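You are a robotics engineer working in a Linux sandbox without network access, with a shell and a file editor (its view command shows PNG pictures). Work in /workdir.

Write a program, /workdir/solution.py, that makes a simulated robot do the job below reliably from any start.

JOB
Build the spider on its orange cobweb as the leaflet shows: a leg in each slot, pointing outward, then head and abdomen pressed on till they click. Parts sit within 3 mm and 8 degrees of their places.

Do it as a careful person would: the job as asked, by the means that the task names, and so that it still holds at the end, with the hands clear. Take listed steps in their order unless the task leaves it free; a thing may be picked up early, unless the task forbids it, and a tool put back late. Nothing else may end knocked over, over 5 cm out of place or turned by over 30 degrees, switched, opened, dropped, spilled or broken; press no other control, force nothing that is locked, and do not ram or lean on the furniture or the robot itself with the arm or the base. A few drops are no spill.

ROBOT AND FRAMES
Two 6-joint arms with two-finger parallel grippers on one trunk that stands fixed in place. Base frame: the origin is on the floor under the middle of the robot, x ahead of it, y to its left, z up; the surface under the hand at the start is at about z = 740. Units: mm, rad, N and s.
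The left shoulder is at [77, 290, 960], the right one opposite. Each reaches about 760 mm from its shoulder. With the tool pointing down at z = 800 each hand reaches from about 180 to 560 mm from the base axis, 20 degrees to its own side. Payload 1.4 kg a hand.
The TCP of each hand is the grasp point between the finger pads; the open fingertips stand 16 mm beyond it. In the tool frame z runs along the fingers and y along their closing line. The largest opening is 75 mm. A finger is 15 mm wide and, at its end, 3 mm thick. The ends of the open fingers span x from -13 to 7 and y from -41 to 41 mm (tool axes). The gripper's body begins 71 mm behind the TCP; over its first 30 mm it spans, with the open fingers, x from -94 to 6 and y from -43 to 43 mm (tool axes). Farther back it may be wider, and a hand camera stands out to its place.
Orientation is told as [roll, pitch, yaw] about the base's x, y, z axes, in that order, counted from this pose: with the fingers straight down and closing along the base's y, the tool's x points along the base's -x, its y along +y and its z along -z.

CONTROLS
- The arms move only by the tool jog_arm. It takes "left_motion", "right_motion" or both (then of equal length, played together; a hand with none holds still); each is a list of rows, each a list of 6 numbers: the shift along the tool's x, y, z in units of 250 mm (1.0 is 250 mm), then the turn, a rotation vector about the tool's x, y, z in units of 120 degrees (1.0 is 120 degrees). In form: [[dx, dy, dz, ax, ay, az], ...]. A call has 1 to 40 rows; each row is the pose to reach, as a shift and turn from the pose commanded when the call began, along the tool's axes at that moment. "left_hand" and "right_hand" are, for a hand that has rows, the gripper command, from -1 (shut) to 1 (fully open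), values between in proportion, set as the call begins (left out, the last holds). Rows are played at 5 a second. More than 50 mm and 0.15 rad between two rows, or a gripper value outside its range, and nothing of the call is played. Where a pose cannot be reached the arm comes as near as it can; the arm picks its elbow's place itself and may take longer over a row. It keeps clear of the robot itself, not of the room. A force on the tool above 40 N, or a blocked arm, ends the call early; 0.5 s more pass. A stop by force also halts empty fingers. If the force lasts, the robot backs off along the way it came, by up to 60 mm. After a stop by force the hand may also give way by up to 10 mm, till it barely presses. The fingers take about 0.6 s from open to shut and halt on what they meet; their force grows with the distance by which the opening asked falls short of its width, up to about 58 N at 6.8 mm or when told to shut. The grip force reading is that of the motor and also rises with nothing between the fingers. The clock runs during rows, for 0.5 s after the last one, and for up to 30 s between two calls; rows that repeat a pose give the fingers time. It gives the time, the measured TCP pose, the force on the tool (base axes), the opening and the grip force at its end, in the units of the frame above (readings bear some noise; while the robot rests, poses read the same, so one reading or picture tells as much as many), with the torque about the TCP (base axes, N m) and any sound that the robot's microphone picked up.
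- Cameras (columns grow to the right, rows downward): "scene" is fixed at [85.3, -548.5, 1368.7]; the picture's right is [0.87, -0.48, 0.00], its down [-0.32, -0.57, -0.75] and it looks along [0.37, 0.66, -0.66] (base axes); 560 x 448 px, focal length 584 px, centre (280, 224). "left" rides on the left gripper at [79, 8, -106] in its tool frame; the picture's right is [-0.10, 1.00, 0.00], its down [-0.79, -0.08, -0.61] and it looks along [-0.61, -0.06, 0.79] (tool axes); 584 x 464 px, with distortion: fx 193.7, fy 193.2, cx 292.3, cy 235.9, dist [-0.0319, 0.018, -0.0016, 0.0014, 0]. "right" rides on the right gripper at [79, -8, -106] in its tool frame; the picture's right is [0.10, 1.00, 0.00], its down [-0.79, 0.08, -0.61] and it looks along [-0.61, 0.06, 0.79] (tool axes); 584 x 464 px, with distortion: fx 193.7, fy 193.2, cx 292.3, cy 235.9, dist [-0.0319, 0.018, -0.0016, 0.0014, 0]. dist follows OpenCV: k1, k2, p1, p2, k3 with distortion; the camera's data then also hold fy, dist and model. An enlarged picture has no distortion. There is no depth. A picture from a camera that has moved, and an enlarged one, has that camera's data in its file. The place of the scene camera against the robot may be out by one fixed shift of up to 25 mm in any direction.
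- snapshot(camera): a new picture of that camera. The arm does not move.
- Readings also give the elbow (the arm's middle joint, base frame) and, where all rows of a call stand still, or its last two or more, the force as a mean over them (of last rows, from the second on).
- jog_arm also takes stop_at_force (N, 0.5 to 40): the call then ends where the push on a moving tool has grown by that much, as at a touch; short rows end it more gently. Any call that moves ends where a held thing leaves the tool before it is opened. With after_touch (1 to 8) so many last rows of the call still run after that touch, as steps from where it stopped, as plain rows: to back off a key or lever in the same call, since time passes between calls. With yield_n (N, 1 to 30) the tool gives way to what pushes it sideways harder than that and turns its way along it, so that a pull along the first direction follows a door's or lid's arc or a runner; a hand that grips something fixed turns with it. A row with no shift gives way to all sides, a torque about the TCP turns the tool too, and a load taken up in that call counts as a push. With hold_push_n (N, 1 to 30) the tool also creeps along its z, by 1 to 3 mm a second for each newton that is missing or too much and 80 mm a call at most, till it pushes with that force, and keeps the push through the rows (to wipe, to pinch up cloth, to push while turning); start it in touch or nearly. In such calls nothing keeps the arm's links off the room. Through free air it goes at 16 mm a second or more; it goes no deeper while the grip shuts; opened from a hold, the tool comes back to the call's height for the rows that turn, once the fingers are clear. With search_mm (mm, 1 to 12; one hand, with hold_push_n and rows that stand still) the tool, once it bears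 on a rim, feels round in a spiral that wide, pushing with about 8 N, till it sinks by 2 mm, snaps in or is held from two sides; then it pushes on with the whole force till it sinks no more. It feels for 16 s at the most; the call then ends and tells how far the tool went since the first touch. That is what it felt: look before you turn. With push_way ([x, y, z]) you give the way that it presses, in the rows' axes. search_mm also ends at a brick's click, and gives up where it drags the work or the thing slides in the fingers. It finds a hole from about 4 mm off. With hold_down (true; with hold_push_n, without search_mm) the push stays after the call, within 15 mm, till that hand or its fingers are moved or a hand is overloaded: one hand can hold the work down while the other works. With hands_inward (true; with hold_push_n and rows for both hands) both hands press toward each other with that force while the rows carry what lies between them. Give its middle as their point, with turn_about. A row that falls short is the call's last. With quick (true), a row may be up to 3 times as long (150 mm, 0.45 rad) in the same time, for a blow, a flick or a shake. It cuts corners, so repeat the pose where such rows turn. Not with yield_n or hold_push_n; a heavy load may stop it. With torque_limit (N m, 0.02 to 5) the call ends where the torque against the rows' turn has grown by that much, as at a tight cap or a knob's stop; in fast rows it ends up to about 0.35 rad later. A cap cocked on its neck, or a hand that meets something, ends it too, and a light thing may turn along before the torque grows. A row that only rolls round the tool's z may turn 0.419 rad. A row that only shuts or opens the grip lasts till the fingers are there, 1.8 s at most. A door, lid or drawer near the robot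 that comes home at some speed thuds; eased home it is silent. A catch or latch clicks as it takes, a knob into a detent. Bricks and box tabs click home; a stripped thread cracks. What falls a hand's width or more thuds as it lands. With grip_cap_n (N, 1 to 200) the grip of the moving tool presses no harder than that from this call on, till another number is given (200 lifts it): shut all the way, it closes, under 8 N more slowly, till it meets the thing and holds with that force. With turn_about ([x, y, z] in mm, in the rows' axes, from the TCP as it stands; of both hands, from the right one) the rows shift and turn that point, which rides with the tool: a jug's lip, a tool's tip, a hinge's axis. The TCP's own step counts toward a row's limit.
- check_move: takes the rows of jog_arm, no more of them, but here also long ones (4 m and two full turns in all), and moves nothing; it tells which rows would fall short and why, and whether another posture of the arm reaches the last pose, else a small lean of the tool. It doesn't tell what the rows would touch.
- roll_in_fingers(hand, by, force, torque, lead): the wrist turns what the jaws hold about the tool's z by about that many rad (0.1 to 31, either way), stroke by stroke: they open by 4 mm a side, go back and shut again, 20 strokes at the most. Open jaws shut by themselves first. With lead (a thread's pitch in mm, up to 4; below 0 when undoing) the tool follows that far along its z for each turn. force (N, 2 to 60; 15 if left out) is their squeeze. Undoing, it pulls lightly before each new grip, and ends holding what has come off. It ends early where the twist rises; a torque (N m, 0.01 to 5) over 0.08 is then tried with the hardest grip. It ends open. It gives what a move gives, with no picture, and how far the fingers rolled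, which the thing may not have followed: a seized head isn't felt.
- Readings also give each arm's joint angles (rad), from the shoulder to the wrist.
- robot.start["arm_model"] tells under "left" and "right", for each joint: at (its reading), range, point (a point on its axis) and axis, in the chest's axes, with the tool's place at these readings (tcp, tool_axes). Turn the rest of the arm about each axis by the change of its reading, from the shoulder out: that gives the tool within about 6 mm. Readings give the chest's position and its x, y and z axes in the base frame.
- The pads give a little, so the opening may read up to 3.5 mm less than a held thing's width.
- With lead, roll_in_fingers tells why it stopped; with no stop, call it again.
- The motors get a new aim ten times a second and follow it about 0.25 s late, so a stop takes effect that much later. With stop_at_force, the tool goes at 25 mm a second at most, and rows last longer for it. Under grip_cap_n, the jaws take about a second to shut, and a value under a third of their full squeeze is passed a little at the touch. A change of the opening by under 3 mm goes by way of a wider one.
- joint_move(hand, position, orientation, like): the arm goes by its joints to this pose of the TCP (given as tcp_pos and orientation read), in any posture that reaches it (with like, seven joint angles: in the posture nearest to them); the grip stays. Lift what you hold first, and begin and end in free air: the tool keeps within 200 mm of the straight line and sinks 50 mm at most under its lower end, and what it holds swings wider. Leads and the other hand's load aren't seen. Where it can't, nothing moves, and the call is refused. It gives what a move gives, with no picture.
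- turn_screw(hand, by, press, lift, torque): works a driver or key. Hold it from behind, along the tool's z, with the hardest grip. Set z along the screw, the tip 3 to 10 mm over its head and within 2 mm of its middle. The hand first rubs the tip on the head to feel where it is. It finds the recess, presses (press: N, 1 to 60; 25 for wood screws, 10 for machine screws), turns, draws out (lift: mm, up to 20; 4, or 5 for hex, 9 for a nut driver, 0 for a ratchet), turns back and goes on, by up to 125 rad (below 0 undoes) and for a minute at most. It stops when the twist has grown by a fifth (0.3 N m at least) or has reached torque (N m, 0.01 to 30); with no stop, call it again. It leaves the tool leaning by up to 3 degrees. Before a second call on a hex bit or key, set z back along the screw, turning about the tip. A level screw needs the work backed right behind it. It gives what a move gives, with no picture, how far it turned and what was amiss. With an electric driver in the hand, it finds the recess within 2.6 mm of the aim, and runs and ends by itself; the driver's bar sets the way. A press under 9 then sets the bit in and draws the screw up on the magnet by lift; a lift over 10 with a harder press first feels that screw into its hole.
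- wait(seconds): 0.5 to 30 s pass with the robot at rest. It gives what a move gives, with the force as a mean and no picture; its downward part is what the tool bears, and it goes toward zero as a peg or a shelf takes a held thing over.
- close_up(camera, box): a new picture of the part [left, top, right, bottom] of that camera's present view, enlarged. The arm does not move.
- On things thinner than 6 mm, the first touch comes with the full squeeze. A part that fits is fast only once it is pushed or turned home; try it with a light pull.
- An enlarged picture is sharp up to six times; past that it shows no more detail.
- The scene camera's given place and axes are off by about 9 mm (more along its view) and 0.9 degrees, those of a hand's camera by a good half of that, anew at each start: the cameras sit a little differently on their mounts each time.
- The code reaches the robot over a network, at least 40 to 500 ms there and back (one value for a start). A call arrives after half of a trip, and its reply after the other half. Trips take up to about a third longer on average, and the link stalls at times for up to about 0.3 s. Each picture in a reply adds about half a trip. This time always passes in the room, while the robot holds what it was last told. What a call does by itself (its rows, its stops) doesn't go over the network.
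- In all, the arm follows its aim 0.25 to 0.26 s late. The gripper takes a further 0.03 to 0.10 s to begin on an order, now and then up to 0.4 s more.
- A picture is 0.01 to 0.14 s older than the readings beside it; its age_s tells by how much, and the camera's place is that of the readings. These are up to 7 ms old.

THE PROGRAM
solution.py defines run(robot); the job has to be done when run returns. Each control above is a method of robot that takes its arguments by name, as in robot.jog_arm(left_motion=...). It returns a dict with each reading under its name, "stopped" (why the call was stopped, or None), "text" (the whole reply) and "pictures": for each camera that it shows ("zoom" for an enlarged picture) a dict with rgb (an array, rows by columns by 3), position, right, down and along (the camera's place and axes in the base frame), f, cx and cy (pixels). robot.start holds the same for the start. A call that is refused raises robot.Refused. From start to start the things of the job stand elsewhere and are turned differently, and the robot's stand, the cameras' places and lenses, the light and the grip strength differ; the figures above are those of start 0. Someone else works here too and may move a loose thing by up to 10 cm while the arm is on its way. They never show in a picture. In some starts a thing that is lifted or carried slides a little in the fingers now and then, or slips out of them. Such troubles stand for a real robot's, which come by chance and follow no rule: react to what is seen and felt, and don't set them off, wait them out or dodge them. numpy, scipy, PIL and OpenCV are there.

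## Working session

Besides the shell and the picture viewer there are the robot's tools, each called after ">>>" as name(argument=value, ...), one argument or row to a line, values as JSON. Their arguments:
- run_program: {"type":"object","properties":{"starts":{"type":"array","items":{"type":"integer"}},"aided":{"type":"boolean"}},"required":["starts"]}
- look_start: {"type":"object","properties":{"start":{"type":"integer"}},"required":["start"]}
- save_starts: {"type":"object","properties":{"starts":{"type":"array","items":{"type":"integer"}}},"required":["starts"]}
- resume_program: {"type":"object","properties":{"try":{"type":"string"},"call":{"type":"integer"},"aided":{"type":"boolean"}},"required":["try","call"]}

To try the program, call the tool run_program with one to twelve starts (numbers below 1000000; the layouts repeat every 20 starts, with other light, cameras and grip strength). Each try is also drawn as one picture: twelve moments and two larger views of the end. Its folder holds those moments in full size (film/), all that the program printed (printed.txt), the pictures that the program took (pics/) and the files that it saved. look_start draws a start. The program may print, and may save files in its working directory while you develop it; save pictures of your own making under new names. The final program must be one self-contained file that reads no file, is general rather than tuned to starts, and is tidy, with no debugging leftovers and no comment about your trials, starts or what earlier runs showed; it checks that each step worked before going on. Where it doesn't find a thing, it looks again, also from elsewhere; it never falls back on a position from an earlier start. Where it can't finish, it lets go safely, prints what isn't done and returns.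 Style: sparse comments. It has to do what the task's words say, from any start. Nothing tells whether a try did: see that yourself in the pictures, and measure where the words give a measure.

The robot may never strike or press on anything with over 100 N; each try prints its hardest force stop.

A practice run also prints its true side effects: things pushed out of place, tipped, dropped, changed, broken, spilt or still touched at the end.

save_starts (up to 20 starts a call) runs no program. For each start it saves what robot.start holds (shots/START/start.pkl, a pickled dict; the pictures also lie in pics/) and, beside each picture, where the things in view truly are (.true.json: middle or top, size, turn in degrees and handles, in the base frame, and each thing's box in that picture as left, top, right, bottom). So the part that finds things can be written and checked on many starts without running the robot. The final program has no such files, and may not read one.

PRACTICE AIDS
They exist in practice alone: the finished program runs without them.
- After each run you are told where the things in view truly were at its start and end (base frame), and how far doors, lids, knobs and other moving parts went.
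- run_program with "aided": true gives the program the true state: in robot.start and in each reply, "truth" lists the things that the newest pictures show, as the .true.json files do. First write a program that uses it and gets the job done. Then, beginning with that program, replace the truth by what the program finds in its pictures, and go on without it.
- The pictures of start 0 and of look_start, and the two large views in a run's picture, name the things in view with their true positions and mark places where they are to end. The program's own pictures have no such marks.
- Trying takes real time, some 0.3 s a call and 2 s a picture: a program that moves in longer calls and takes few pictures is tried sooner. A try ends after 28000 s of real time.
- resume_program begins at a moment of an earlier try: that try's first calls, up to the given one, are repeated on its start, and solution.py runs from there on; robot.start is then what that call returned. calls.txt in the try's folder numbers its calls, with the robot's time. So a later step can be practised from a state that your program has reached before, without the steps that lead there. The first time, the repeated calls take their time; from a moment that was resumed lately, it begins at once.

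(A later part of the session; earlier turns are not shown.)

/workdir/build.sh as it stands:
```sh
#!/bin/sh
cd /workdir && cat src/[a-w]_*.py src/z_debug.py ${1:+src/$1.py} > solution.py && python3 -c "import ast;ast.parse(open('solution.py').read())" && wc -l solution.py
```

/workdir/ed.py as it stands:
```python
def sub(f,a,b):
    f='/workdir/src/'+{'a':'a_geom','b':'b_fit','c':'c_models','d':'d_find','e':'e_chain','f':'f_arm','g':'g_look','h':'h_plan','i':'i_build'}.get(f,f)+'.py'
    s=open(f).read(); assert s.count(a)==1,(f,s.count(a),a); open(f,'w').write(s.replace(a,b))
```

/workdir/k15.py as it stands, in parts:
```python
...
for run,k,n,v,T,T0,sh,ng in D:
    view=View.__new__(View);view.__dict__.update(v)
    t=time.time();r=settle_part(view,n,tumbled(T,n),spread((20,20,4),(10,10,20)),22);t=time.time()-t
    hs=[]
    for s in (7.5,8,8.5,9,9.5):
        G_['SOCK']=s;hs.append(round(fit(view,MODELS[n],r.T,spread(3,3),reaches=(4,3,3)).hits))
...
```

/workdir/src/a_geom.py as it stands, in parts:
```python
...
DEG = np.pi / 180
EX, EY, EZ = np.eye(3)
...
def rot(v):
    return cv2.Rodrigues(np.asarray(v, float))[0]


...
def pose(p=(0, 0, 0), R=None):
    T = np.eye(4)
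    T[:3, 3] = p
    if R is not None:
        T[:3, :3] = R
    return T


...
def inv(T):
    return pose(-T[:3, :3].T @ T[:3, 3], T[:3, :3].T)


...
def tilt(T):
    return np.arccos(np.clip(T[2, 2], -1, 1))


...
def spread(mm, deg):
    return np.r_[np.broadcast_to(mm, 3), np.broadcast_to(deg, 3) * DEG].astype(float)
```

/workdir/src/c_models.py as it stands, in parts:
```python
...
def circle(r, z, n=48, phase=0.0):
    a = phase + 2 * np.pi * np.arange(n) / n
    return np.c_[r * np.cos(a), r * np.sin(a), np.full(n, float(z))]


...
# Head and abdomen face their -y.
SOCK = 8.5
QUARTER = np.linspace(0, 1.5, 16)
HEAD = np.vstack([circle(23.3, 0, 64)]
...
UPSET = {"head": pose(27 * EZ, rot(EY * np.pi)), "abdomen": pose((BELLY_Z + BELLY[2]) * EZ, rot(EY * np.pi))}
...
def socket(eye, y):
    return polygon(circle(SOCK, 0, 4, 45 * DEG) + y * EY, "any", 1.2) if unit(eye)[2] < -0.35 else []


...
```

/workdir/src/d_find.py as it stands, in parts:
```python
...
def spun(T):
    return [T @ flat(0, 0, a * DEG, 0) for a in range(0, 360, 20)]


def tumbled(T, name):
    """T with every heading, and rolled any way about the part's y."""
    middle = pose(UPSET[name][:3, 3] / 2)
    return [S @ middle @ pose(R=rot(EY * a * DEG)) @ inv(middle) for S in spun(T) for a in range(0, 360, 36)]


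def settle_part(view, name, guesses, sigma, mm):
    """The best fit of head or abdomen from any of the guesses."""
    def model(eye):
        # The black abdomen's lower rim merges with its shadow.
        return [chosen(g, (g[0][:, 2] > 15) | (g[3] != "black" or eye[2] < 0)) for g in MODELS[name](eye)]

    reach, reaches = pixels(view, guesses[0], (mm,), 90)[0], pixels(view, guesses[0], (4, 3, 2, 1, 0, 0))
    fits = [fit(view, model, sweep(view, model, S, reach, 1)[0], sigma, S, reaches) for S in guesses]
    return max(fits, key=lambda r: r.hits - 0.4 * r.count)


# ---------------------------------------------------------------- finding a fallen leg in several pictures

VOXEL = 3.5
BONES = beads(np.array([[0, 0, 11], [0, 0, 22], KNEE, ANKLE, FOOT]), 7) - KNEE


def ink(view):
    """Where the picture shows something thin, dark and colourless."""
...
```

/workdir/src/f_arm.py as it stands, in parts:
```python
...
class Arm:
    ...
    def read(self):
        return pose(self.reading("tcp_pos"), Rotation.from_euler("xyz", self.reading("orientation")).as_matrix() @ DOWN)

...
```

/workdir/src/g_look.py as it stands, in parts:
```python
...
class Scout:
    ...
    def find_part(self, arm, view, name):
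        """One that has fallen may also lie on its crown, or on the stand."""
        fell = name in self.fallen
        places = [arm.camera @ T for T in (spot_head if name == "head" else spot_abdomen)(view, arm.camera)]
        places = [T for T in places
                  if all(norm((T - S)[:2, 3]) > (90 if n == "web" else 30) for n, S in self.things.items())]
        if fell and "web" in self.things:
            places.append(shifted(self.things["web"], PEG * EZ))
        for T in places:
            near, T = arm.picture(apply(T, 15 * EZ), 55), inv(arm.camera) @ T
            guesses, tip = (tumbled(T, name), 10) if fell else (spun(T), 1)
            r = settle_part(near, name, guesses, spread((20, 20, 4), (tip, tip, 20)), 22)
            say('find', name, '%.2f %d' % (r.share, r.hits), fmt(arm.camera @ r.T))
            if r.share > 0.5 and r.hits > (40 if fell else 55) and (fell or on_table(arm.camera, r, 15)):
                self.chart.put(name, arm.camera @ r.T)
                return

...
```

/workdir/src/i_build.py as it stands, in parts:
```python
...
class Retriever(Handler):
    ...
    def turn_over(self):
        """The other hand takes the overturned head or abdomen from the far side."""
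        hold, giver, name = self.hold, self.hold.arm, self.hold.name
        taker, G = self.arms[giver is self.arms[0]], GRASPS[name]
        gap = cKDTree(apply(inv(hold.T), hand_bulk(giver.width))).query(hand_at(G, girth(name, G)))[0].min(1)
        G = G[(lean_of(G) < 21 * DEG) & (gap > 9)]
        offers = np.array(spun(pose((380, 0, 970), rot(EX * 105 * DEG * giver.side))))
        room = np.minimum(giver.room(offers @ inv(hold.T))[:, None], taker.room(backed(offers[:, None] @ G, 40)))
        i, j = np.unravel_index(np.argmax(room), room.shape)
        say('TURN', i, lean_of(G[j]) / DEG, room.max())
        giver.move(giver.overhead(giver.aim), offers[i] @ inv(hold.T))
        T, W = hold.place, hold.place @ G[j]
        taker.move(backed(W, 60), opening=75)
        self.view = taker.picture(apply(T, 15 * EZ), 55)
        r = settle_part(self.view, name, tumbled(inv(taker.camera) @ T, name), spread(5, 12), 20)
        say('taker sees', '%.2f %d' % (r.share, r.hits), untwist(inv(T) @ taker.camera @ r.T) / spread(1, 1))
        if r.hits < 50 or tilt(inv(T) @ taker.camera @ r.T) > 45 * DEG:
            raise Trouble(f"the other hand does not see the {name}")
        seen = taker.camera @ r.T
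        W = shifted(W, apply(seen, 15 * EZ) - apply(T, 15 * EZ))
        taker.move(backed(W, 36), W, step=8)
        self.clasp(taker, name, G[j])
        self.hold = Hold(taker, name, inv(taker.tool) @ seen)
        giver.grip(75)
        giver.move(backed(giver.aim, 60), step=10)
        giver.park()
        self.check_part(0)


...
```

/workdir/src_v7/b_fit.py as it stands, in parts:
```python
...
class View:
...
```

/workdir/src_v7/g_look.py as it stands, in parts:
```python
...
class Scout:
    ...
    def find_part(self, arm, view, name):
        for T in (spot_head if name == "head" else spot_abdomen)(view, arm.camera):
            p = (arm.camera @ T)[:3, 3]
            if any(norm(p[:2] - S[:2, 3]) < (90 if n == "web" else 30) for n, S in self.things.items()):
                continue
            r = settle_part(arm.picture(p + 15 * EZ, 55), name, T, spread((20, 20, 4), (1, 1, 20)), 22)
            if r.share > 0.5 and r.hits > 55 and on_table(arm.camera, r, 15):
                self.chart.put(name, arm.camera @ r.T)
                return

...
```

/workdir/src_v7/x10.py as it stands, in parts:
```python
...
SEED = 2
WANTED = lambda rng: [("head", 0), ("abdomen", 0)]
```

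View /workdir/m1.png

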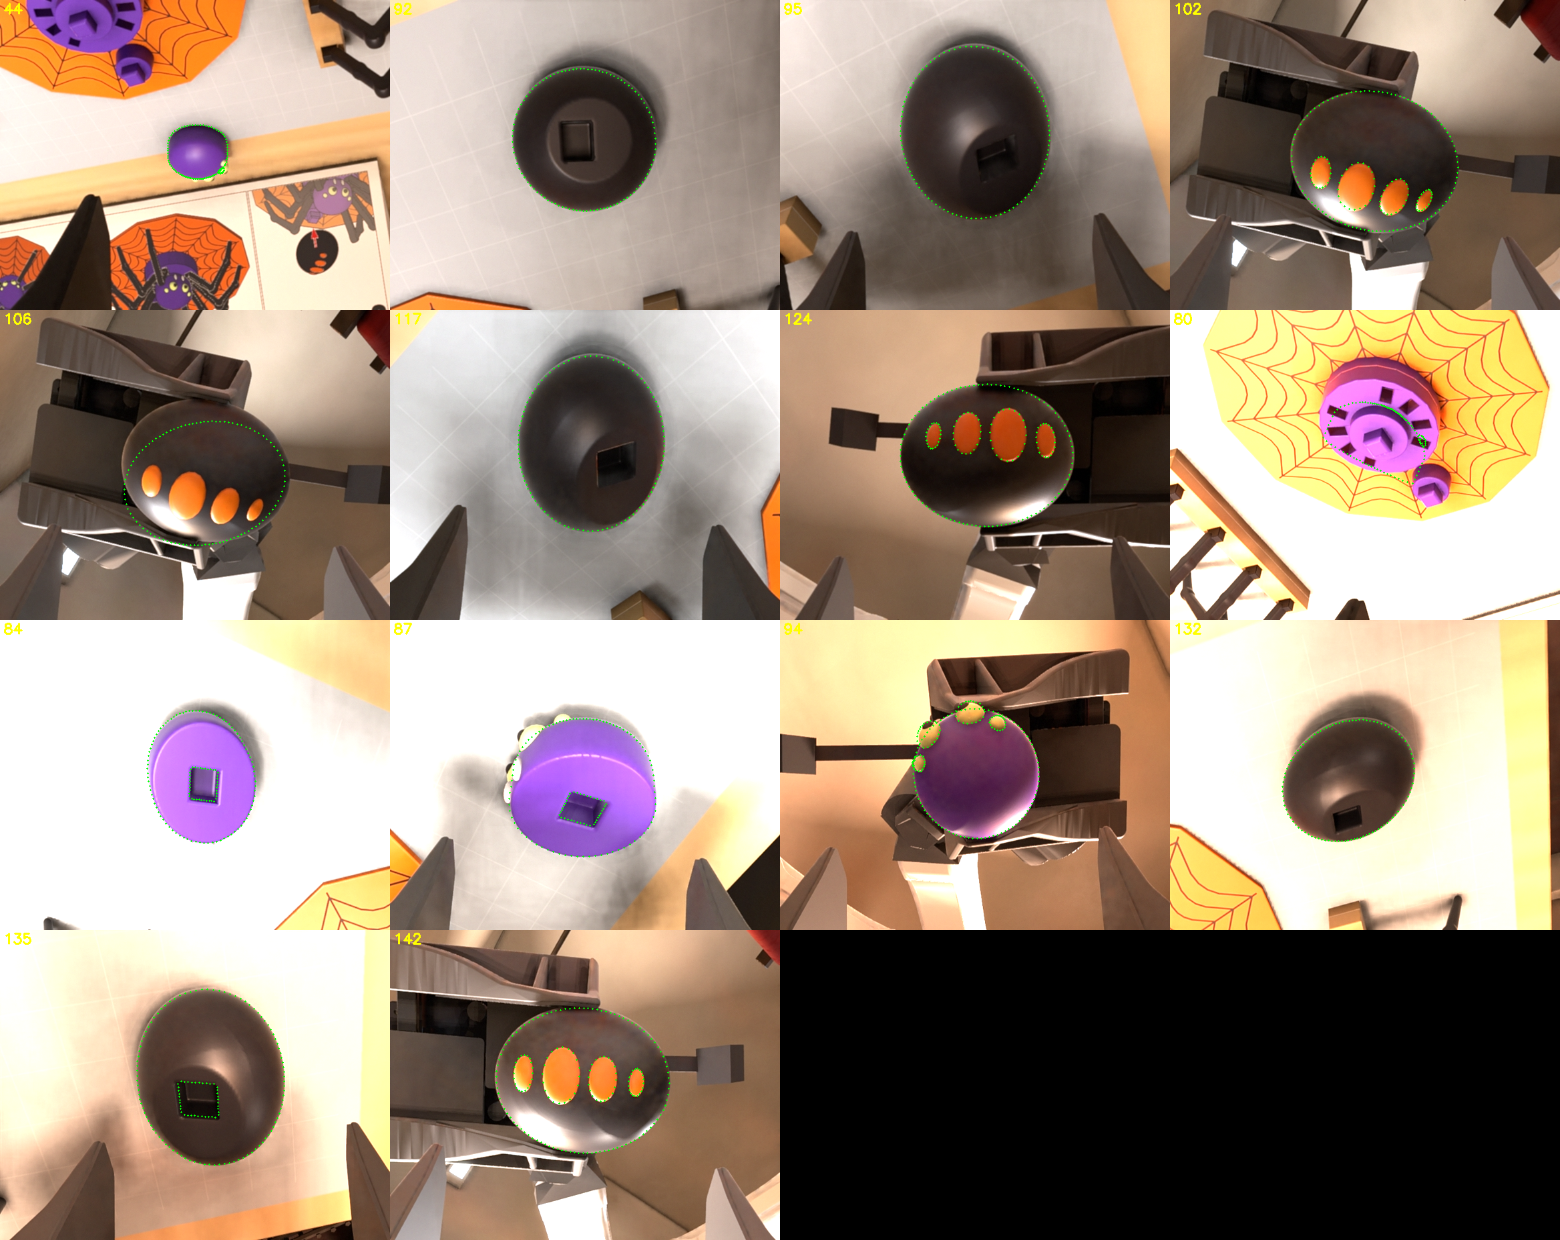

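```bash
cd /workdir && python3 - <<'E'
from ed import sub
sub('c','SOCK = 8.5\n','')
sub('c','circle(SOCK, 0','circle(9, 0')
sub('d','''def tumbled(T, name):
    """T with every heading, and rolled any way about the part's y."""
    middle = pose(UPSET[name][:3, 3] / 2)
    return [S @ middle @ pose(R=rot(EY * a * DEG)) @ inv(middle) for S in spun(T) for a in range(0, 360, 36)]


''','')
sub('d','''    return max(fits, key=lambda r: r.hits - 0.4 * r.count)
''','''    return max(fits, key=lambda r: r.hits - 0.4 * r.count)


def settle_fallen(view, name, T):
    """Fits one that may lie on its crown, or rolled any way about its length."""
    T = settle_part(view, name, spun(T) + spun(T @ UPSET[name]), spread((20, 20, 4), (6, 6, 20)), 22).T
    middle = pose(UPSET[name][:3, 3] / 2)
    rolls = [pose(R=rot(EZ * turn) @ rot(EY * roll * DEG)) for turn in (0, np.pi) for roll in range(0, 360, 12)]
    return settle_part(view, name, [T @ middle @ R @ inv(middle) for R in rolls], spread(3, 8), 2)
''')
sub('g','''            guesses, tip = (tumbled(T, name), 10) if fell else (spun(T), 1)
            r = settle_part(near, name, guesses, spread((20, 20, 4), (tip, tip, 20)), 22)
''','''            if fell:
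                r = settle_fallen(near, name, T)
            else:
                r = settle_part(near, name, spun(T), spread((20, 20, 4), (1, 1, 20)), 22)
''')
sub('g','r.hits > (40 if fell else 55)','r.hits > 55')
sub('i','''tumbled(inv(taker.camera) @ T, name), spread(5, 12), 20)''','''spun(inv(taker.camera) @ T), spread(5, 12), 20)''')
sub('i','''if r.hits < 50 or tilt(inv(T) @ taker.camera @ r.T) > 45 * DEG:''','''if r.hits < 50:''')
s=open('k15.py').read()
s=s.replace("r=settle_part(view,n,tumbled(T,n),spread((20,20,4),(10,10,20)),22)","r=settle_fallen(view,n,T)").replace("for s in (7.5,8,8.5,9,9.5)","for s in ()").replace("    view=View.__new__","    if ng==18: continue\n    view=View.__new__")
open('k15.py','w').write(s)
E
./build.sh x4; timeout 570 python3 k15.py 2>&1
```

```text
2224 solution.py
039_start1 44 head 36 0.85 -> 0.85 93 tilt 1 (was 1) 8s []
039_start1 92 abdomen 36 0.98 -> 0.75 108 tilt 161 (was 170) 9s []
039_start1 95 abdomen 1 0.87 -> 0.77 110 tilt 22 (was 4) 9s []
039_start1 117 abdomen 1 0.97 -> 0.83 119 tilt 24 (was 7) 8s []
039_start6 80 head 36 0.37 -> 0.40 43 tilt 67 (was 156) 9s []
039_start6 84 head 36 0.93 -> 0.91 122 tilt 163 (was 166) 9s []
039_start6 87 head 1 0.81 -> 0.79 106 tilt 4 (was 2) 8s []
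039_start6 132 abdomen 36 1.00 -> 0.83 119 tilt 155 (was 166) 7s []
039_start6 135 abdomen 1 1.00 -> 0.90 129 tilt 10 (was 3) 8s []
```

View /workdir/m1.png

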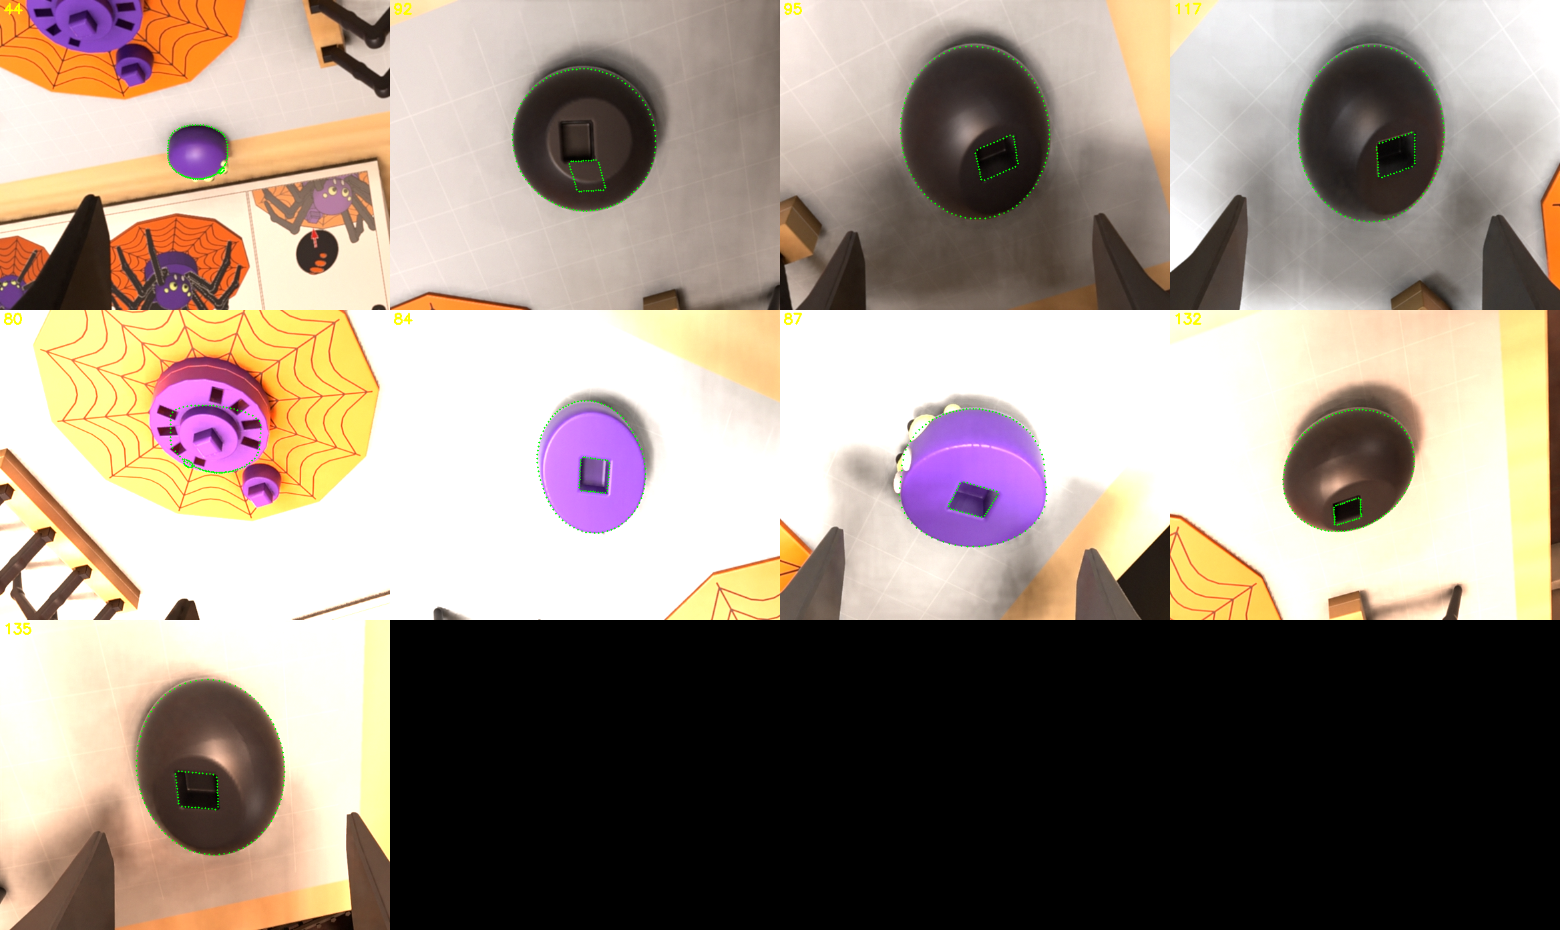

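```bash
cd /workdir && python3 - <<'E'
s=open('src/x10.py').read()
s=s.replace('WANTED = lambda rng: [("head", 0), ("abdomen", 0)]','WANTED = lambda rng: [("head", 0)] + [("abdomen", 0)] * (rng.random() < 0.4)')
open('src/x10.py','w').write(s)
E
./build.sh x10
```

```text
2248 solution.py
```

>>> run_program(
  starts=[52,58,60,67,57,26,44,49],
)

```text
start 52: the program ran to its end; ended at 467 s after 232 calls; force stops 0; side effects: none; picture: runs/040_start52/film.png
truly, at the start (base frame, mm): cobweb stand middle [370.0, 23.0, 760.0], turned -91.0 degrees; spider leg middle [288.0, 204.0, 772.0], turned 90.0 degrees; spider leg middle [330.0, 204.0, 772.0], turned 90.0 degrees; spider leg middle [372.0, 204.0, 772.0], turned 90.0 degrees; spider leg middle [414.0, 204.0, 772.0], turned 90.0 degrees; spider leg middle [288.0, -140.0, 772.0], turned -90.0 degrees; spider leg middle [330.0, -140.0, 772.0], turned -90.0 degrees; spider leg middle [372.0, -140.0, 772.0], turned -90.0 degrees; spider leg middle [414.0, -140.0, 772.0], turned -90.0 degrees; spider head middle [481.0, 189.0, 753.0], turned -124.0 degrees; spider abdomen middle [498.0, -206.0, 761.0], turned -17.0 degrees; backbone middle [301.0, -288.0, 758.0], turned -70.0 degrees; leg bone middle [414.0, -281.0, 767.0], turned 180.0 degrees; ribcage middle [221.0, -308.0, 765.0], turned -98.0 degrees; leg bone middle [414.0, -319.0, 767.0], turned 180.0 degrees; grinning skull middle [302.0, -378.0, 773.0], turned -105.0 degrees
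truly, at the end (base frame, mm): cobweb stand middle [370.0, 24.0, 760.0], turned -91.0 degrees; spider leg middle [409.0, -15.0, 776.0], turned -46.0 degrees; spider leg middle [382.0, -30.0, 776.0], turned -79.0 degrees; spider leg middle [352.0, -28.0, 776.0], turned -110.0 degrees; spider leg middle [327.0, -11.0, 776.0], turned -141.0 degrees; spider leg middle [384.0, 77.0, 776.0], turned 76.0 degrees; spider leg middle [411.0, 61.0, 776.0], turned 43.0 degrees; spider leg middle [329.0, 60.0, 776.0], turned 139.0 degrees; spider leg middle [355.0, 76.0, 776.0], turned 107.0 degrees; spider head middle [370.0, 24.0, 786.0], turned -92.0 degrees; spider abdomen middle [437.0, 22.0, 777.0], turned -91.0 degrees; grinning skull middle [302.0, -378.0, 773.0], turned -105.0 degrees; ribcage middle [221.0, -308.0, 765.0], turned -98.0 degrees; pelvis middle [216.0, -408.0, 753.0], turned -80.0 degrees; backbone middle [301.0, -288.0, 758.0], turned -70.0 degrees; leg bone middle [414.0, -319.0, 767.0], turned 180.0 degrees
let fall head
Setback: the left hand lost what it held
[]
calls 232 pics 80 cpu 38

start 58: the program ran to its end; ended at 555 s after 291 calls; force stops 0; side effects: none; picture: runs/040_start58/film.png
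truly, at the start (base frame, mm): cobweb stand middle [444.0, 23.0, 760.0], turned -101.0 degrees; spider leg middle [338.0, 204.0, 772.0], turned 90.0 degrees; spider leg middle [380.0, 204.0, 772.0], turned 90.0 degrees; spider leg middle [422.0, 204.0, 772.0], turned 90.0 degrees; spider leg middle [464.0, 204.0, 772.0], turned 90.0 degrees; spider leg middle [338.0, -140.0, 772.0], turned -90.0 degrees; spider leg middle [380.0, -140.0, 772.0], turned -90.0 degrees; spider leg middle [422.0, -140.0, 772.0], turned -90.0 degrees; spider leg middle [464.0, -140.0, 772.0], turned -90.0 degrees; spider head middle [257.0, -135.0, 753.0], turned 89.0 degrees; spider abdomen middle [276.0, -4.0, 761.0], turned -135.0 degrees; pelvis middle [266.0, -408.0, 753.0], turned -80.0 degrees; grinning skull middle [352.0, -378.0, 773.0], turned -105.0 degrees; ribcage middle [271.0, -308.0, 765.0], turned -98.0 degrees; graveyard plinth middle [401.0, -543.0, 771.0], turned -90.0 degrees; backbone middle [351.0, -288.0, 758.0], turned -70.0 degrees
truly, at the end (base frame, mm): cobweb stand middle [443.0, 23.0, 760.0], turned -101.0 degrees; spider leg middle [436.0, 77.0, 776.0], turned 96.0 degrees; spider leg middle [417.0, -26.0, 776.0], turned -118.0 degrees; spider leg middle [394.0, -3.0, 776.0], turned -153.0 degrees; spider leg middle [488.0, 53.0, 776.0], turned 33.0 degrees; spider leg middle [446.0, -32.0, 776.0], turned -86.0 degrees; spider leg middle [466.0, 73.0, 776.0], turned 65.0 degrees; spider leg middle [474.0, -22.0, 776.0], turned -55.0 degrees; spider leg middle [408.0, 66.0, 776.0], turned 128.0 degrees; spider head middle [443.0, 23.0, 785.0], turned -100.0 degrees; spider abdomen middle [509.0, 10.0, 777.0], turned -101.0 degrees; ribcage middle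 [271.0, -308.0, 765.0], turned -98.0 degrees; pelvis middle [266.0, -408.0, 753.0], turned -80.0 degrees; grinning skull middle [352.0, -378.0, 773.0], turned -105.0 degrees; backbone middle [351.0, -288.0, 758.0], turned -70.0 degrees; leg bone middle [464.0, -319.0, 767.0], turned 180.0 degrees
let fall head
Setback: injected
let fall abdomen
Setback: injected
[]
calls 291 pics 90 cpu 54

start 60: the program ran to its end; ended at 639 s after 284 calls; force stops 0; side effects: none; picture: runs/040_start60/film.png
truly, at the start (base frame, mm): cobweb stand middle [388.0, -3.0, 760.0], turned -93.0 degrees; spider leg middle [338.0, 154.0, 772.0], turned 90.0 degrees; spider leg middle [380.0, 154.0, 772.0], turned 90.0 degrees; spider leg middle [422.0, 154.0, 772.0], turned 90.0 degrees; spider leg middle [464.0, 154.0, 772.0], turned 90.0 degrees; spider leg middle [338.0, -190.0, 772.0], turned -90.0 degrees; spider leg middle [380.0, -190.0, 772.0], turned -90.0 degrees; spider leg middle [422.0, -190.0, 772.0], turned -90.0 degrees; spider leg middle [464.0, -190.0, 772.0], turned -90.0 degrees; spider head middle [263.0, 145.0, 753.0], turned 0.0 degrees; spider abdomen middle [223.0, -85.0, 761.0], turned 91.0 degrees; backbone middle [351.0, -338.0, 758.0], turned -70.0 degrees; ribcage middle [271.0, -358.0, 765.0], turned -98.0 degrees; leg bone middle [464.0, -331.0, 767.0], turned 180.0 degrees; leg bone middle [464.0, -369.0, 767.0], turned 180.0 degrees; grinning skull middle [352.0, -428.0, 773.0], turned -105.0 degrees
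truly, at the end (base frame, mm): cobweb stand middle [387.0, -3.0, 760.0], turned -94.0 degrees; spider leg middle [429.0, 33.0, 776.0], turned 40.0 degrees; spider leg middle [344.0, -35.0, 776.0], turned -143.0 degrees; spider leg middle [368.0, -53.0, 776.0], turned -111.0 degrees; spider leg middle [397.0, -57.0, 776.0], turned -80.0 degrees; spider leg middle [374.0, 51.0, 776.0], turned 104.0 degrees; spider leg middle [348.0, 35.0, 776.0], turned 137.0 degrees; spider leg middle [404.0, 50.0, 776.0], turned 72.0 degrees; spider leg middle [425.0, -43.0, 776.0], turned -47.0 degrees; spider head middle [387.0, -3.0, 785.0], turned -94.0 degrees; spider abdomen middle [197.0, -70.0, 761.0], turned 167.0 degrees; ribcage middle [271.0, -358.0, 765.0], turned -98.0 degrees; grinning skull middle [352.0, -428.0, 773.0], turned -105.0 degrees; pelvis middle [266.0, -458.0, 753.0], turned -80.0 degrees; backbone middle [351.0, -338.0, 758.0], turned -70.0 degrees; leg bone middle [464.0, -369.0, 767.0], turned 180.0 degrees
let fall head
Setback: injected
Setback: the abdomen is not where it was
Setback: found no free place for the abdomen
Setback: found no free place for the abdomen
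Setback: found no free place for the abdomen
Setback: found no free place for the abdomen
Setback: found no free place for the abdomen
Setback: found no free place for the abdomen
Setback: found no free place for the abdomen
Setback: found no free place for the abdomen
Setback: found no free place for the abdomen
Setback: found no free place for the abdomen
Setback: found no free place for the abdomen
Setback: found no free place for the abdomen
Setback: found no free place for the abdomen
Setback: found no free place for the abdomen
Setback: found no free place for the abdomen
Setback: found no free place for the abdomen
['abdomen']
calls 284 pics 92 cpu 68

start 67: the program ran to its end; ended at 1438 s after 449 calls; force stops 0; side effects: none; picture: runs/040_start67/film.png
truly, at the start (base frame, mm): cobweb stand middle [525.0, -34.0, 760.0], turned 91.0 degrees; spider leg middle [438.0, 154.0, 772.0], turned 90.0 degrees; spider leg middle [480.0, 154.0, 772.0], turned 90.0 degrees; spider leg middle [522.0, 154.0, 772.0], turned 90.0 degrees; spider leg middle [564.0, 154.0, 772.0], turned 90.0 degrees; spider leg middle [438.0, -190.0, 772.0], turned -90.0 degrees; spider leg middle [480.0, -190.0, 772.0], turned -90.0 degrees; spider leg middle [522.0, -190.0, 772.0], turned -90.0 degrees; spider leg middle [564.0, -190.0, 772.0], turned -90.0 degrees; spider head middle [315.0, 35.0, 753.0], turned 124.0 degrees; spider abdomen middle [329.0, -79.0, 761.0], turned -38.0 degrees; ribcage middle [371.0, -358.0, 765.0], turned -98.0 degrees; backbone middle [451.0, -338.0, 758.0], turned -70.0 degrees; grinning skull middle [452.0, -428.0, 773.0], turned -105.0 degrees; leg bone middle [564.0, -331.0, 767.0], turned 180.0 degrees; pelvis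 middle [366.0, -458.0, 753.0], turned -80.0 degrees
truly, at the end (base frame, mm): cobweb stand middle [445.0, -24.0, 760.0], turned 75.0 degrees; spider leg middle [474.0, 22.0, 776.0], turned 57.0 degrees; spider leg middle [417.0, -72.0, 776.0], turned -120.0 degrees; spider leg middle [447.0, -79.0, 776.0], turned -87.0 degrees; spider leg middle [397.0, -51.0, 776.0], turned -151.0 degrees; spider leg middle [476.0, -70.0, 776.0], turned -55.0 degrees; spider leg middle [494.0, -1.0, 776.0], turned 25.0 degrees; spider leg middle [446.0, 31.0, 776.0], turned 89.0 degrees; spider leg middle [416.0, 23.0, 776.0], turned 121.0 degrees; spider head middle [400.0, -18.0, 778.0], turned 102.0 degrees; spider abdomen middle [334.0, -188.0, 761.0], turned -37.0 degrees; ribcage middle [371.0, -358.0, 765.0], turned -98.0 degrees; pelvis middle [366.0, -458.0, 753.0], turned -80.0 degrees; grinning skull middle [452.0, -428.0, 773.0], turned -105.0 degrees; backbone middle [451.0, -338.0, 758.0], turned -70.0 degrees; leg bone middle [564.0, -369.0, 767.0], turned 180.0 degrees
Setback: the right hand lost what it held
Setback: the right arm fell short: stopped in row 1 (right hand): the held thing left the tool; the commanded pose is now the measured one
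let fall head
Setback: injected
Setback: could not find: head
Setback: could not find: head
Setback: could not find: head
Setback: could not find: head
['head', 'abdomen']
calls 449 pics 191 cpu 580

start 57: the program ran to its end; ended at 687 s after 306 calls; force stops 0; side effects: none; picture: runs/040_start57/film.png
truly, at the start (base frame, mm): cobweb stand middle [388.0, 0.0, 760.0], turned -90.0 degrees; spider leg middle [338.0, 154.0, 772.0], turned 90.0 degrees; spider leg middle [380.0, 154.0, 772.0], turned 90.0 degrees; spider leg middle [422.0, 154.0, 772.0], turned 90.0 degrees; spider leg middle [464.0, 154.0, 772.0], turned 90.0 degrees; spider leg middle [338.0, -190.0, 772.0], turned -90.0 degrees; spider leg middle [380.0, -190.0, 772.0], turned -90.0 degrees; spider leg middle [422.0, -190.0, 772.0], turned -90.0 degrees; spider leg middle [464.0, -190.0, 772.0], turned -90.0 degrees; spider head middle [232.0, 93.0, 753.0], turned -40.0 degrees; spider abdomen middle [525.0, -197.0, 761.0], turned 156.0 degrees; backbone middle [351.0, -338.0, 758.0], turned -70.0 degrees; ribcage middle [271.0, -358.0, 765.0], turned -98.0 degrees; leg bone middle [464.0, -331.0, 767.0], turned 180.0 degrees; leg bone middle [464.0, -369.0, 767.0], turned 180.0 degrees; grinning skull middle [352.0, -428.0, 773.0], turned -105.0 degrees
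truly, at the end (base frame, mm): cobweb stand middle [387.0, -3.0, 760.0], turned -88.0 degrees; spider leg middle [399.0, 50.0, 776.0], turned 78.0 degrees; spider leg middle [373.0, -56.0, 776.0], turned -106.0 degrees; spider leg middle [347.0, -40.0, 776.0], turned -138.0 degrees; spider leg middle [425.0, 37.0, 776.0], turned 47.0 degrees; spider leg middle [403.0, -56.0, 776.0], turned -74.0 degrees; spider leg middle [343.0, 29.0, 776.0], turned 145.0 degrees; spider leg middle [369.0, 49.0, 776.0], turned 110.0 degrees; spider leg middle [428.0, -40.0, 776.0], turned -42.0 degrees; spider head middle [387.0, -3.0, 785.0], turned -88.0 degrees; spider abdomen middle [454.0, -1.0, 777.0], turned -88.0 degrees; ribcage middle [271.0, -358.0, 765.0], turned -98.0 degrees; grinning skull middle [352.0, -428.0, 773.0], turned -105.0 degrees; pelvis middle [266.0, -458.0, 753.0], turned -80.0 degrees; backbone middle [351.0, -338.0, 758.0], turned -70.0 degrees; leg bone middle [464.0, -369.0, 767.0], turned 180.0 degrees
let fall head
Setback: injected
let fall abdomen
Setback: injected
[]
calls 306 pics 97 cpu 77

start 26: the program ran to its end; ended at 573 s after 285 calls; force stops 0; side effects: none; picture: runs/040_start26/film.png
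truly, at the start (base frame, mm): cobweb stand middle [502.0, -20.0, 760.0], turned -87.0 degrees; spider leg middle [438.0, 154.0, 772.0], turned 90.0 degrees; spider leg middle [480.0, 154.0, 772.0], turned 90.0 degrees; spider leg middle [522.0, 154.0, 772.0], turned 90.0 degrees; spider leg middle [564.0, 154.0, 772.0], turned 90.0 degrees; spider leg middle [438.0, -190.0, 772.0], turned -90.0 degrees; spider leg middle [480.0, -190.0, 772.0], turned -90.0 degrees; spider leg middle [522.0, -190.0, 772.0], turned -90.0 degrees; spider leg middle [564.0, -190.0, 772.0], turned -90.0 degrees; spider head middle [336.0, -21.0, 753.0], turned -61.0 degrees; spider abdomen middle [357.0, 156.0, 761.0], turned -131.0 degrees; pelvis middle [366.0, -458.0, 753.0], turned -80.0 degrees; ribcage middle [371.0, -358.0, 765.0], turned -98.0 degrees; grinning skull middle [452.0, -428.0, 773.0], turned -105.0 degrees; backbone middle [451.0, -338.0, 758.0], turned -70.0 degrees; graveyard plinth middle [501.0, -593.0, 771.0], turned -90.0 degrees
truly, at the end (base frame, mm): cobweb stand middle [428.0, -4.0, 760.0], turned -87.0 degrees; spider leg middle [466.0, 37.0, 776.0], turned 48.0 degrees; spider leg middle [389.0, -42.0, 776.0], turned -136.0 degrees; spider leg middle [415.0, -57.0, 776.0], turned -104.0 degrees; spider leg middle [439.0, 50.0, 776.0], turned 79.0 degrees; spider leg middle [385.0, 29.0, 776.0], turned 143.0 degrees; spider leg middle [409.0, 48.0, 776.0], turned 111.0 degrees; spider leg middle [470.0, -39.0, 776.0], turned -41.0 degrees; spider leg middle [445.0, -56.0, 776.0], turned -72.0 degrees; spider head middle [428.0, -4.0, 785.0], turned -86.0 degrees; spider abdomen middle [495.0, 0.0, 777.0], turned -86.0 degrees; ribcage middle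 [371.0, -358.0, 765.0], turned -98.0 degrees; pelvis middle [366.0, -458.0, 753.0], turned -80.0 degrees; grinning skull middle [452.0, -428.0, 773.0], turned -105.0 degrees; backbone middle [451.0, -338.0, 758.0], turned -70.0 degrees; leg bone middle [564.0, -369.0, 767.0], turned 180.0 degrees
let fall head
Setback: injected
[]
calls 285 pics 91 cpu 70

start 44: the program ran to its end; ended at 591 s after 307 calls; force stops 0; side effects: none; picture: runs/040_start44/film.png
truly, at the start (base frame, mm): cobweb stand middle [519.0, -22.0, 760.0], turned -86.0 degrees; spider leg middle [438.0, 154.0, 772.0], turned 90.0 degrees; spider leg middle [480.0, 154.0, 772.0], turned 90.0 degrees; spider leg middle [522.0, 154.0, 772.0], turned 90.0 degrees; spider leg middle [564.0, 154.0, 772.0], turned 90.0 degrees; spider leg middle [438.0, -190.0, 772.0], turned -90.0 degrees; spider leg middle [480.0, -190.0, 772.0], turned -90.0 degrees; spider leg middle [522.0, -190.0, 772.0], turned -90.0 degrees; spider leg middle [564.0, -190.0, 772.0], turned -90.0 degrees; spider head middle [373.0, 24.0, 753.0], turned -95.0 degrees; spider abdomen middle [352.0, -88.0, 761.0], turned -47.0 degrees; pelvis middle [366.0, -458.0, 753.0], turned -80.0 degrees; ribcage middle [371.0, -358.0, 765.0], turned -98.0 degrees; grinning skull middle [452.0, -428.0, 773.0], turned -105.0 degrees; backbone middle [451.0, -338.0, 758.0], turned -70.0 degrees; graveyard plinth middle [501.0, -593.0, 771.0], turned -90.0 degrees
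truly, at the end (base frame, mm): cobweb stand middle [451.0, -3.0, 760.0], turned -85.0 degrees; spider leg middle [487.0, 38.0, 776.0], turned 49.0 degrees; spider leg middle [412.0, -42.0, 776.0], turned -135.0 degrees; spider leg middle [439.0, -57.0, 776.0], turned -103.0 degrees; spider leg middle [460.0, 51.0, 776.0], turned 80.0 degrees; spider leg middle [406.0, 29.0, 776.0], turned 144.0 degrees; spider leg middle [430.0, 48.0, 776.0], turned 113.0 degrees; spider leg middle [468.0, -55.0, 776.0], turned -72.0 degrees; spider leg middle [493.0, -38.0, 776.0], turned -39.0 degrees; spider head middle [451.0, -3.0, 785.0], turned -86.0 degrees; spider abdomen middle [518.0, 2.0, 777.0], turned -85.0 degrees; ribcage middle [371.0, -358.0, 765.0], turned -98.0 degrees; pelvis middle [366.0, -458.0, 753.0], turned -80.0 degrees; grinning skull middle [452.0, -428.0, 773.0], turned -105.0 degrees; backbone middle [451.0, -338.0, 758.0], turned -70.0 degrees; leg bone middle [564.0, -369.0, 767.0], turned 180.0 degrees
let fall head
Setback: injected
Setback: the head is not where it was
[]
calls 307 pics 95 cpu 78

start 49: the program ran to its end; ended at 595 s after 289 calls; force stops 1, the hardest at 40 N; side effects: none; picture: runs/040_start49/film.png
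truly, at the start (base frame, mm): cobweb stand middle [490.0, -26.0, 760.0], turned -86.0 degrees; spider leg middle [438.0, 154.0, 772.0], turned 90.0 degrees; spider leg middle [480.0, 154.0, 772.0], turned 90.0 degrees; spider leg middle [522.0, 154.0, 772.0], turned 90.0 degrees; spider leg middle [564.0, 154.0, 772.0], turned 90.0 degrees; spider leg middle [438.0, -190.0, 772.0], turned -90.0 degrees; spider leg middle [480.0, -190.0, 772.0], turned -90.0 degrees; spider leg middle [522.0, -190.0, 772.0], turned -90.0 degrees; spider leg middle [564.0, -190.0, 772.0], turned -90.0 degrees; spider head middle [332.0, 80.0, 753.0], turned -114.0 degrees; spider abdomen middle [320.0, -13.0, 761.0], turned -134.0 degrees; pelvis middle [366.0, -458.0, 753.0], turned -80.0 degrees; ribcage middle [371.0, -358.0, 765.0], turned -98.0 degrees; grinning skull middle [452.0, -428.0, 773.0], turned -105.0 degrees; backbone middle [451.0, -338.0, 758.0], turned -70.0 degrees; graveyard plinth middle [501.0, -593.0, 771.0], turned -90.0 degrees
truly, at the end (base frame, mm): cobweb stand middle [420.0, -11.0, 760.0], turned -85.0 degrees; spider leg middle [456.0, 30.0, 776.0], turned 49.0 degrees; spider leg middle [407.0, -64.0, 776.0], turned -103.0 degrees; spider leg middle [381.0, -49.0, 776.0], turned -135.0 degrees; spider leg middle [429.0, 43.0, 776.0], turned 80.0 degrees; spider leg middle [399.0, 40.0, 776.0], turned 113.0 degrees; spider leg middle [438.0, -63.0, 776.0], turned -71.0 degrees; spider leg middle [462.0, -45.0, 776.0], turned -39.0 degrees; spider leg middle [376.0, 21.0, 776.0], turned 145.0 degrees; spider head middle [420.0, -11.0, 785.0], turned -85.0 degrees; spider abdomen middle [487.0, -5.0, 777.0], turned -85.0 degrees; ribcage middle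 [371.0, -358.0, 765.0], turned -98.0 degrees; pelvis middle [366.0, -458.0, 753.0], turned -80.0 degrees; grinning skull middle [452.0, -428.0, 773.0], turned -105.0 degrees; backbone middle [451.0, -338.0, 758.0], turned -70.0 degrees; leg bone middle [564.0, -369.0, 767.0], turned 180.0 degrees
let fall head
Setback: the left arm fell short: stopped in row 4 (left hand): the force on the tool passed its limit at 40 N (the readings are from after the stop); the commanded pose is now the measured one
[]
calls 289 pics 91 cpu 72
```

```bash
cd /workdir && ls && ls runs | tail -30 && cat k13.py && cat ev.sh && wc -l src/*
```

```text
arr.pkl
build.sh
dev.py
dump.py
ed.py
ev.sh
fall.pkl
final.py
g1.py
g2.py
g3.py
g4.py
g5.py
g6.py
g7.py
g8.py
g9.py
h1.log
h1.py
h2.log
h2.py
h3.py
harv
head47.pkl
hp1.log
hp1.pkl
hp2.pkl
k10.py
k11.py
k12.py
k13.py
k14.py
k15.py
k2.py
k3.py
k4.py
k5.py
k6.py
k6_new.txt
k6_old.txt
k7.py
k8.py
k9.py
keep_x5.py
kin0.py
kin1.py
m1.png
mk13.py
mont.py
o1.py
o1.txt
o2.py
p1.py
p2.py
p3.py
p31.pkl
pics
probe1.pkl
q1.py
q2.py
q3.py
q4.py
q5.py
r1.py
r2.py
r3.py
replay.py
runs
s1.py
s2.py
s3.py
s4.py
s53.pkl
shots
sideT.pkl
solution.py
src
src_v1
src_v2
src_v3
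src_v4
src_v5
src_v6
src_v6pre
src_v7
st.pkl
start0
t1.py
tab.py
tabs.pkl
tours.pkl
u1.py
u2.py
u3.py
u4.py
u_carve.py
v1.py
v2.py
v3.py
v4.py
v5.py
v6.py
v6.txt
v7.py
v8.py
v8.txt
w1.py
w10.py
w11.py
w12.py
w13.py
w14.py
w15.py
w16.py
w17.py
w18.py
w19.py
w2.py
w20.py
w21.py
w22.py
w23.py
w24.py
w25.py
w26.py
w27.py
w28.py
w29.py
w3.py
w30.py
w31.py
w32.py
w33.py
w34.py
w4.py
w5.py
w6.py
w7.py
w8.py
w8b.py
w9.py
036_start14
036_start15
036_start3
036_start4
036_start7
036_start9
037_start12
037_start14
037_start15
037_start2
037_start4
037_start9
038_start21
038_start23
038_start26
038_start28
038_start30
038_start31
038_start33
038_start36
039_start1
039_start6
040_start26
040_start44
040_start49
040_start52
040_start57
040_start58
040_start60
040_start67
import replay,numpy as np,pickle
G,J,R=replay.replay('runs/038_start31',stop=285)
globals().update({k:v for k,v in G.items() if not k.startswith('__')})
print({n:fmt(T) for n,T in J.things.items()},J.area,J.hold.name,J.hold.arm.name)
print(J.hold.T)
hold=J.hold
k=np.argmin([norm(untwist(hold.T @ g) / spread(10, 10)) for g in GRASPS['stray']]);print(k,STRAY_WAYS[k],untwist(hold.T@GRASPS['stray'][k])/spread(1,1))
Rr=rot(EX * np.pi / 2 * -np.sign(hold.T[2, 1]));here=pose((330, hold.place[1, 3], TABLE - (LEG_BULK @ Rr[2]).min()), Rr)
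W=here@GRASPS['stray'][k];print(lean_of(W)/DEG, (hand_at(W[None],np.array([19.5]))[0,:,2]-TABLE).min())
pickle.dump((J.things,J.area,J.racked,J.filled,hold.T,[a.offsets for a in J.arms]),open('p31.pkl','wb'))
self=J;name='stray';web=J.things['web']
take=np.zeros((2,len(GRASPS[name])));take[0,k]=1;wanted=1.0*PASSABLE
now, later = self.space(name), self.space(name, "web", extra=[self.cloud("web", web, name in PARTS)])
middle = apply(here, BULK[name]).mean(0) * [1, 1, 0] + TABLE * EZ
(x0, y0), (x1, y1) = self.area + [[25], [-25]]
spots = lattice(np.arange(x0, x1, 15), np.arange(y0, y1, 15), (TABLE,))
free = np.minimum(now.tree.query(spots + 10 * EZ)[0], cKDTree(self.lane(web)).query(spots)[0] - 100)
print((free>45).sum(),(free>35).sum(),(free>25).sum())
for s in spots[free>35]:
    b=[]
    for turn in np.arange(0,360,20)*DEG:
        T=pose(s, rot(EZ * turn)) @ shifted(here, -middle)
        p,r=self.merit(name, T, now, 12, take).max(), self.merit(name, T, later, 16, wanted).max()
        b.append((min(p,r),p,r))
    b=np.array(b);print(s[:2],b[np.argmax(b[:,0])],b.max(0))
#!/bin/sh
# ev.sh RUN a b : events
grep -vE "^#[0-9]+ (rack|web 0.[6-9]|web 1|leg shows|aimed|inspect|LEG|held)" $1/said.txt | awk -F'[# ]' -v a=${2:-0} -v b=${3:-9999} '$2>=a && $2<=b' | sed -E 's/([0-9]\.[0-9]{2})[0-9]+/\1/g; s/ +/ /g' | cut -c1-110
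   103 src/a_geom.py
   232 src/b_fit.py
   287 src/c_models.py
   213 src/d_find.py
    14 src/e1.py
    28 src/e2.py
    20 src/e3.py
    23 src/e4.py
    50 src/e_chain.py
   265 src/f_arm.py
   106 src/g_look.py
   273 src/h_plan.py
   659 src/i_build.py
    77 src/old_legs.py
     6 src/x1.py
    29 src/x10.py
    15 src/x11.py
    28 src/x12.py
    48 src/x13.py
    15 src/x2.py
    21 src/x3.py
     5 src/x4.py
    10 src/x5.py
    23 src/x6.py
    60 src/x7.py
    29 src/x8.py
    11 src/x9.py
    41 src/xlib.py
    31 src/z_debug.py
  2722 total
```

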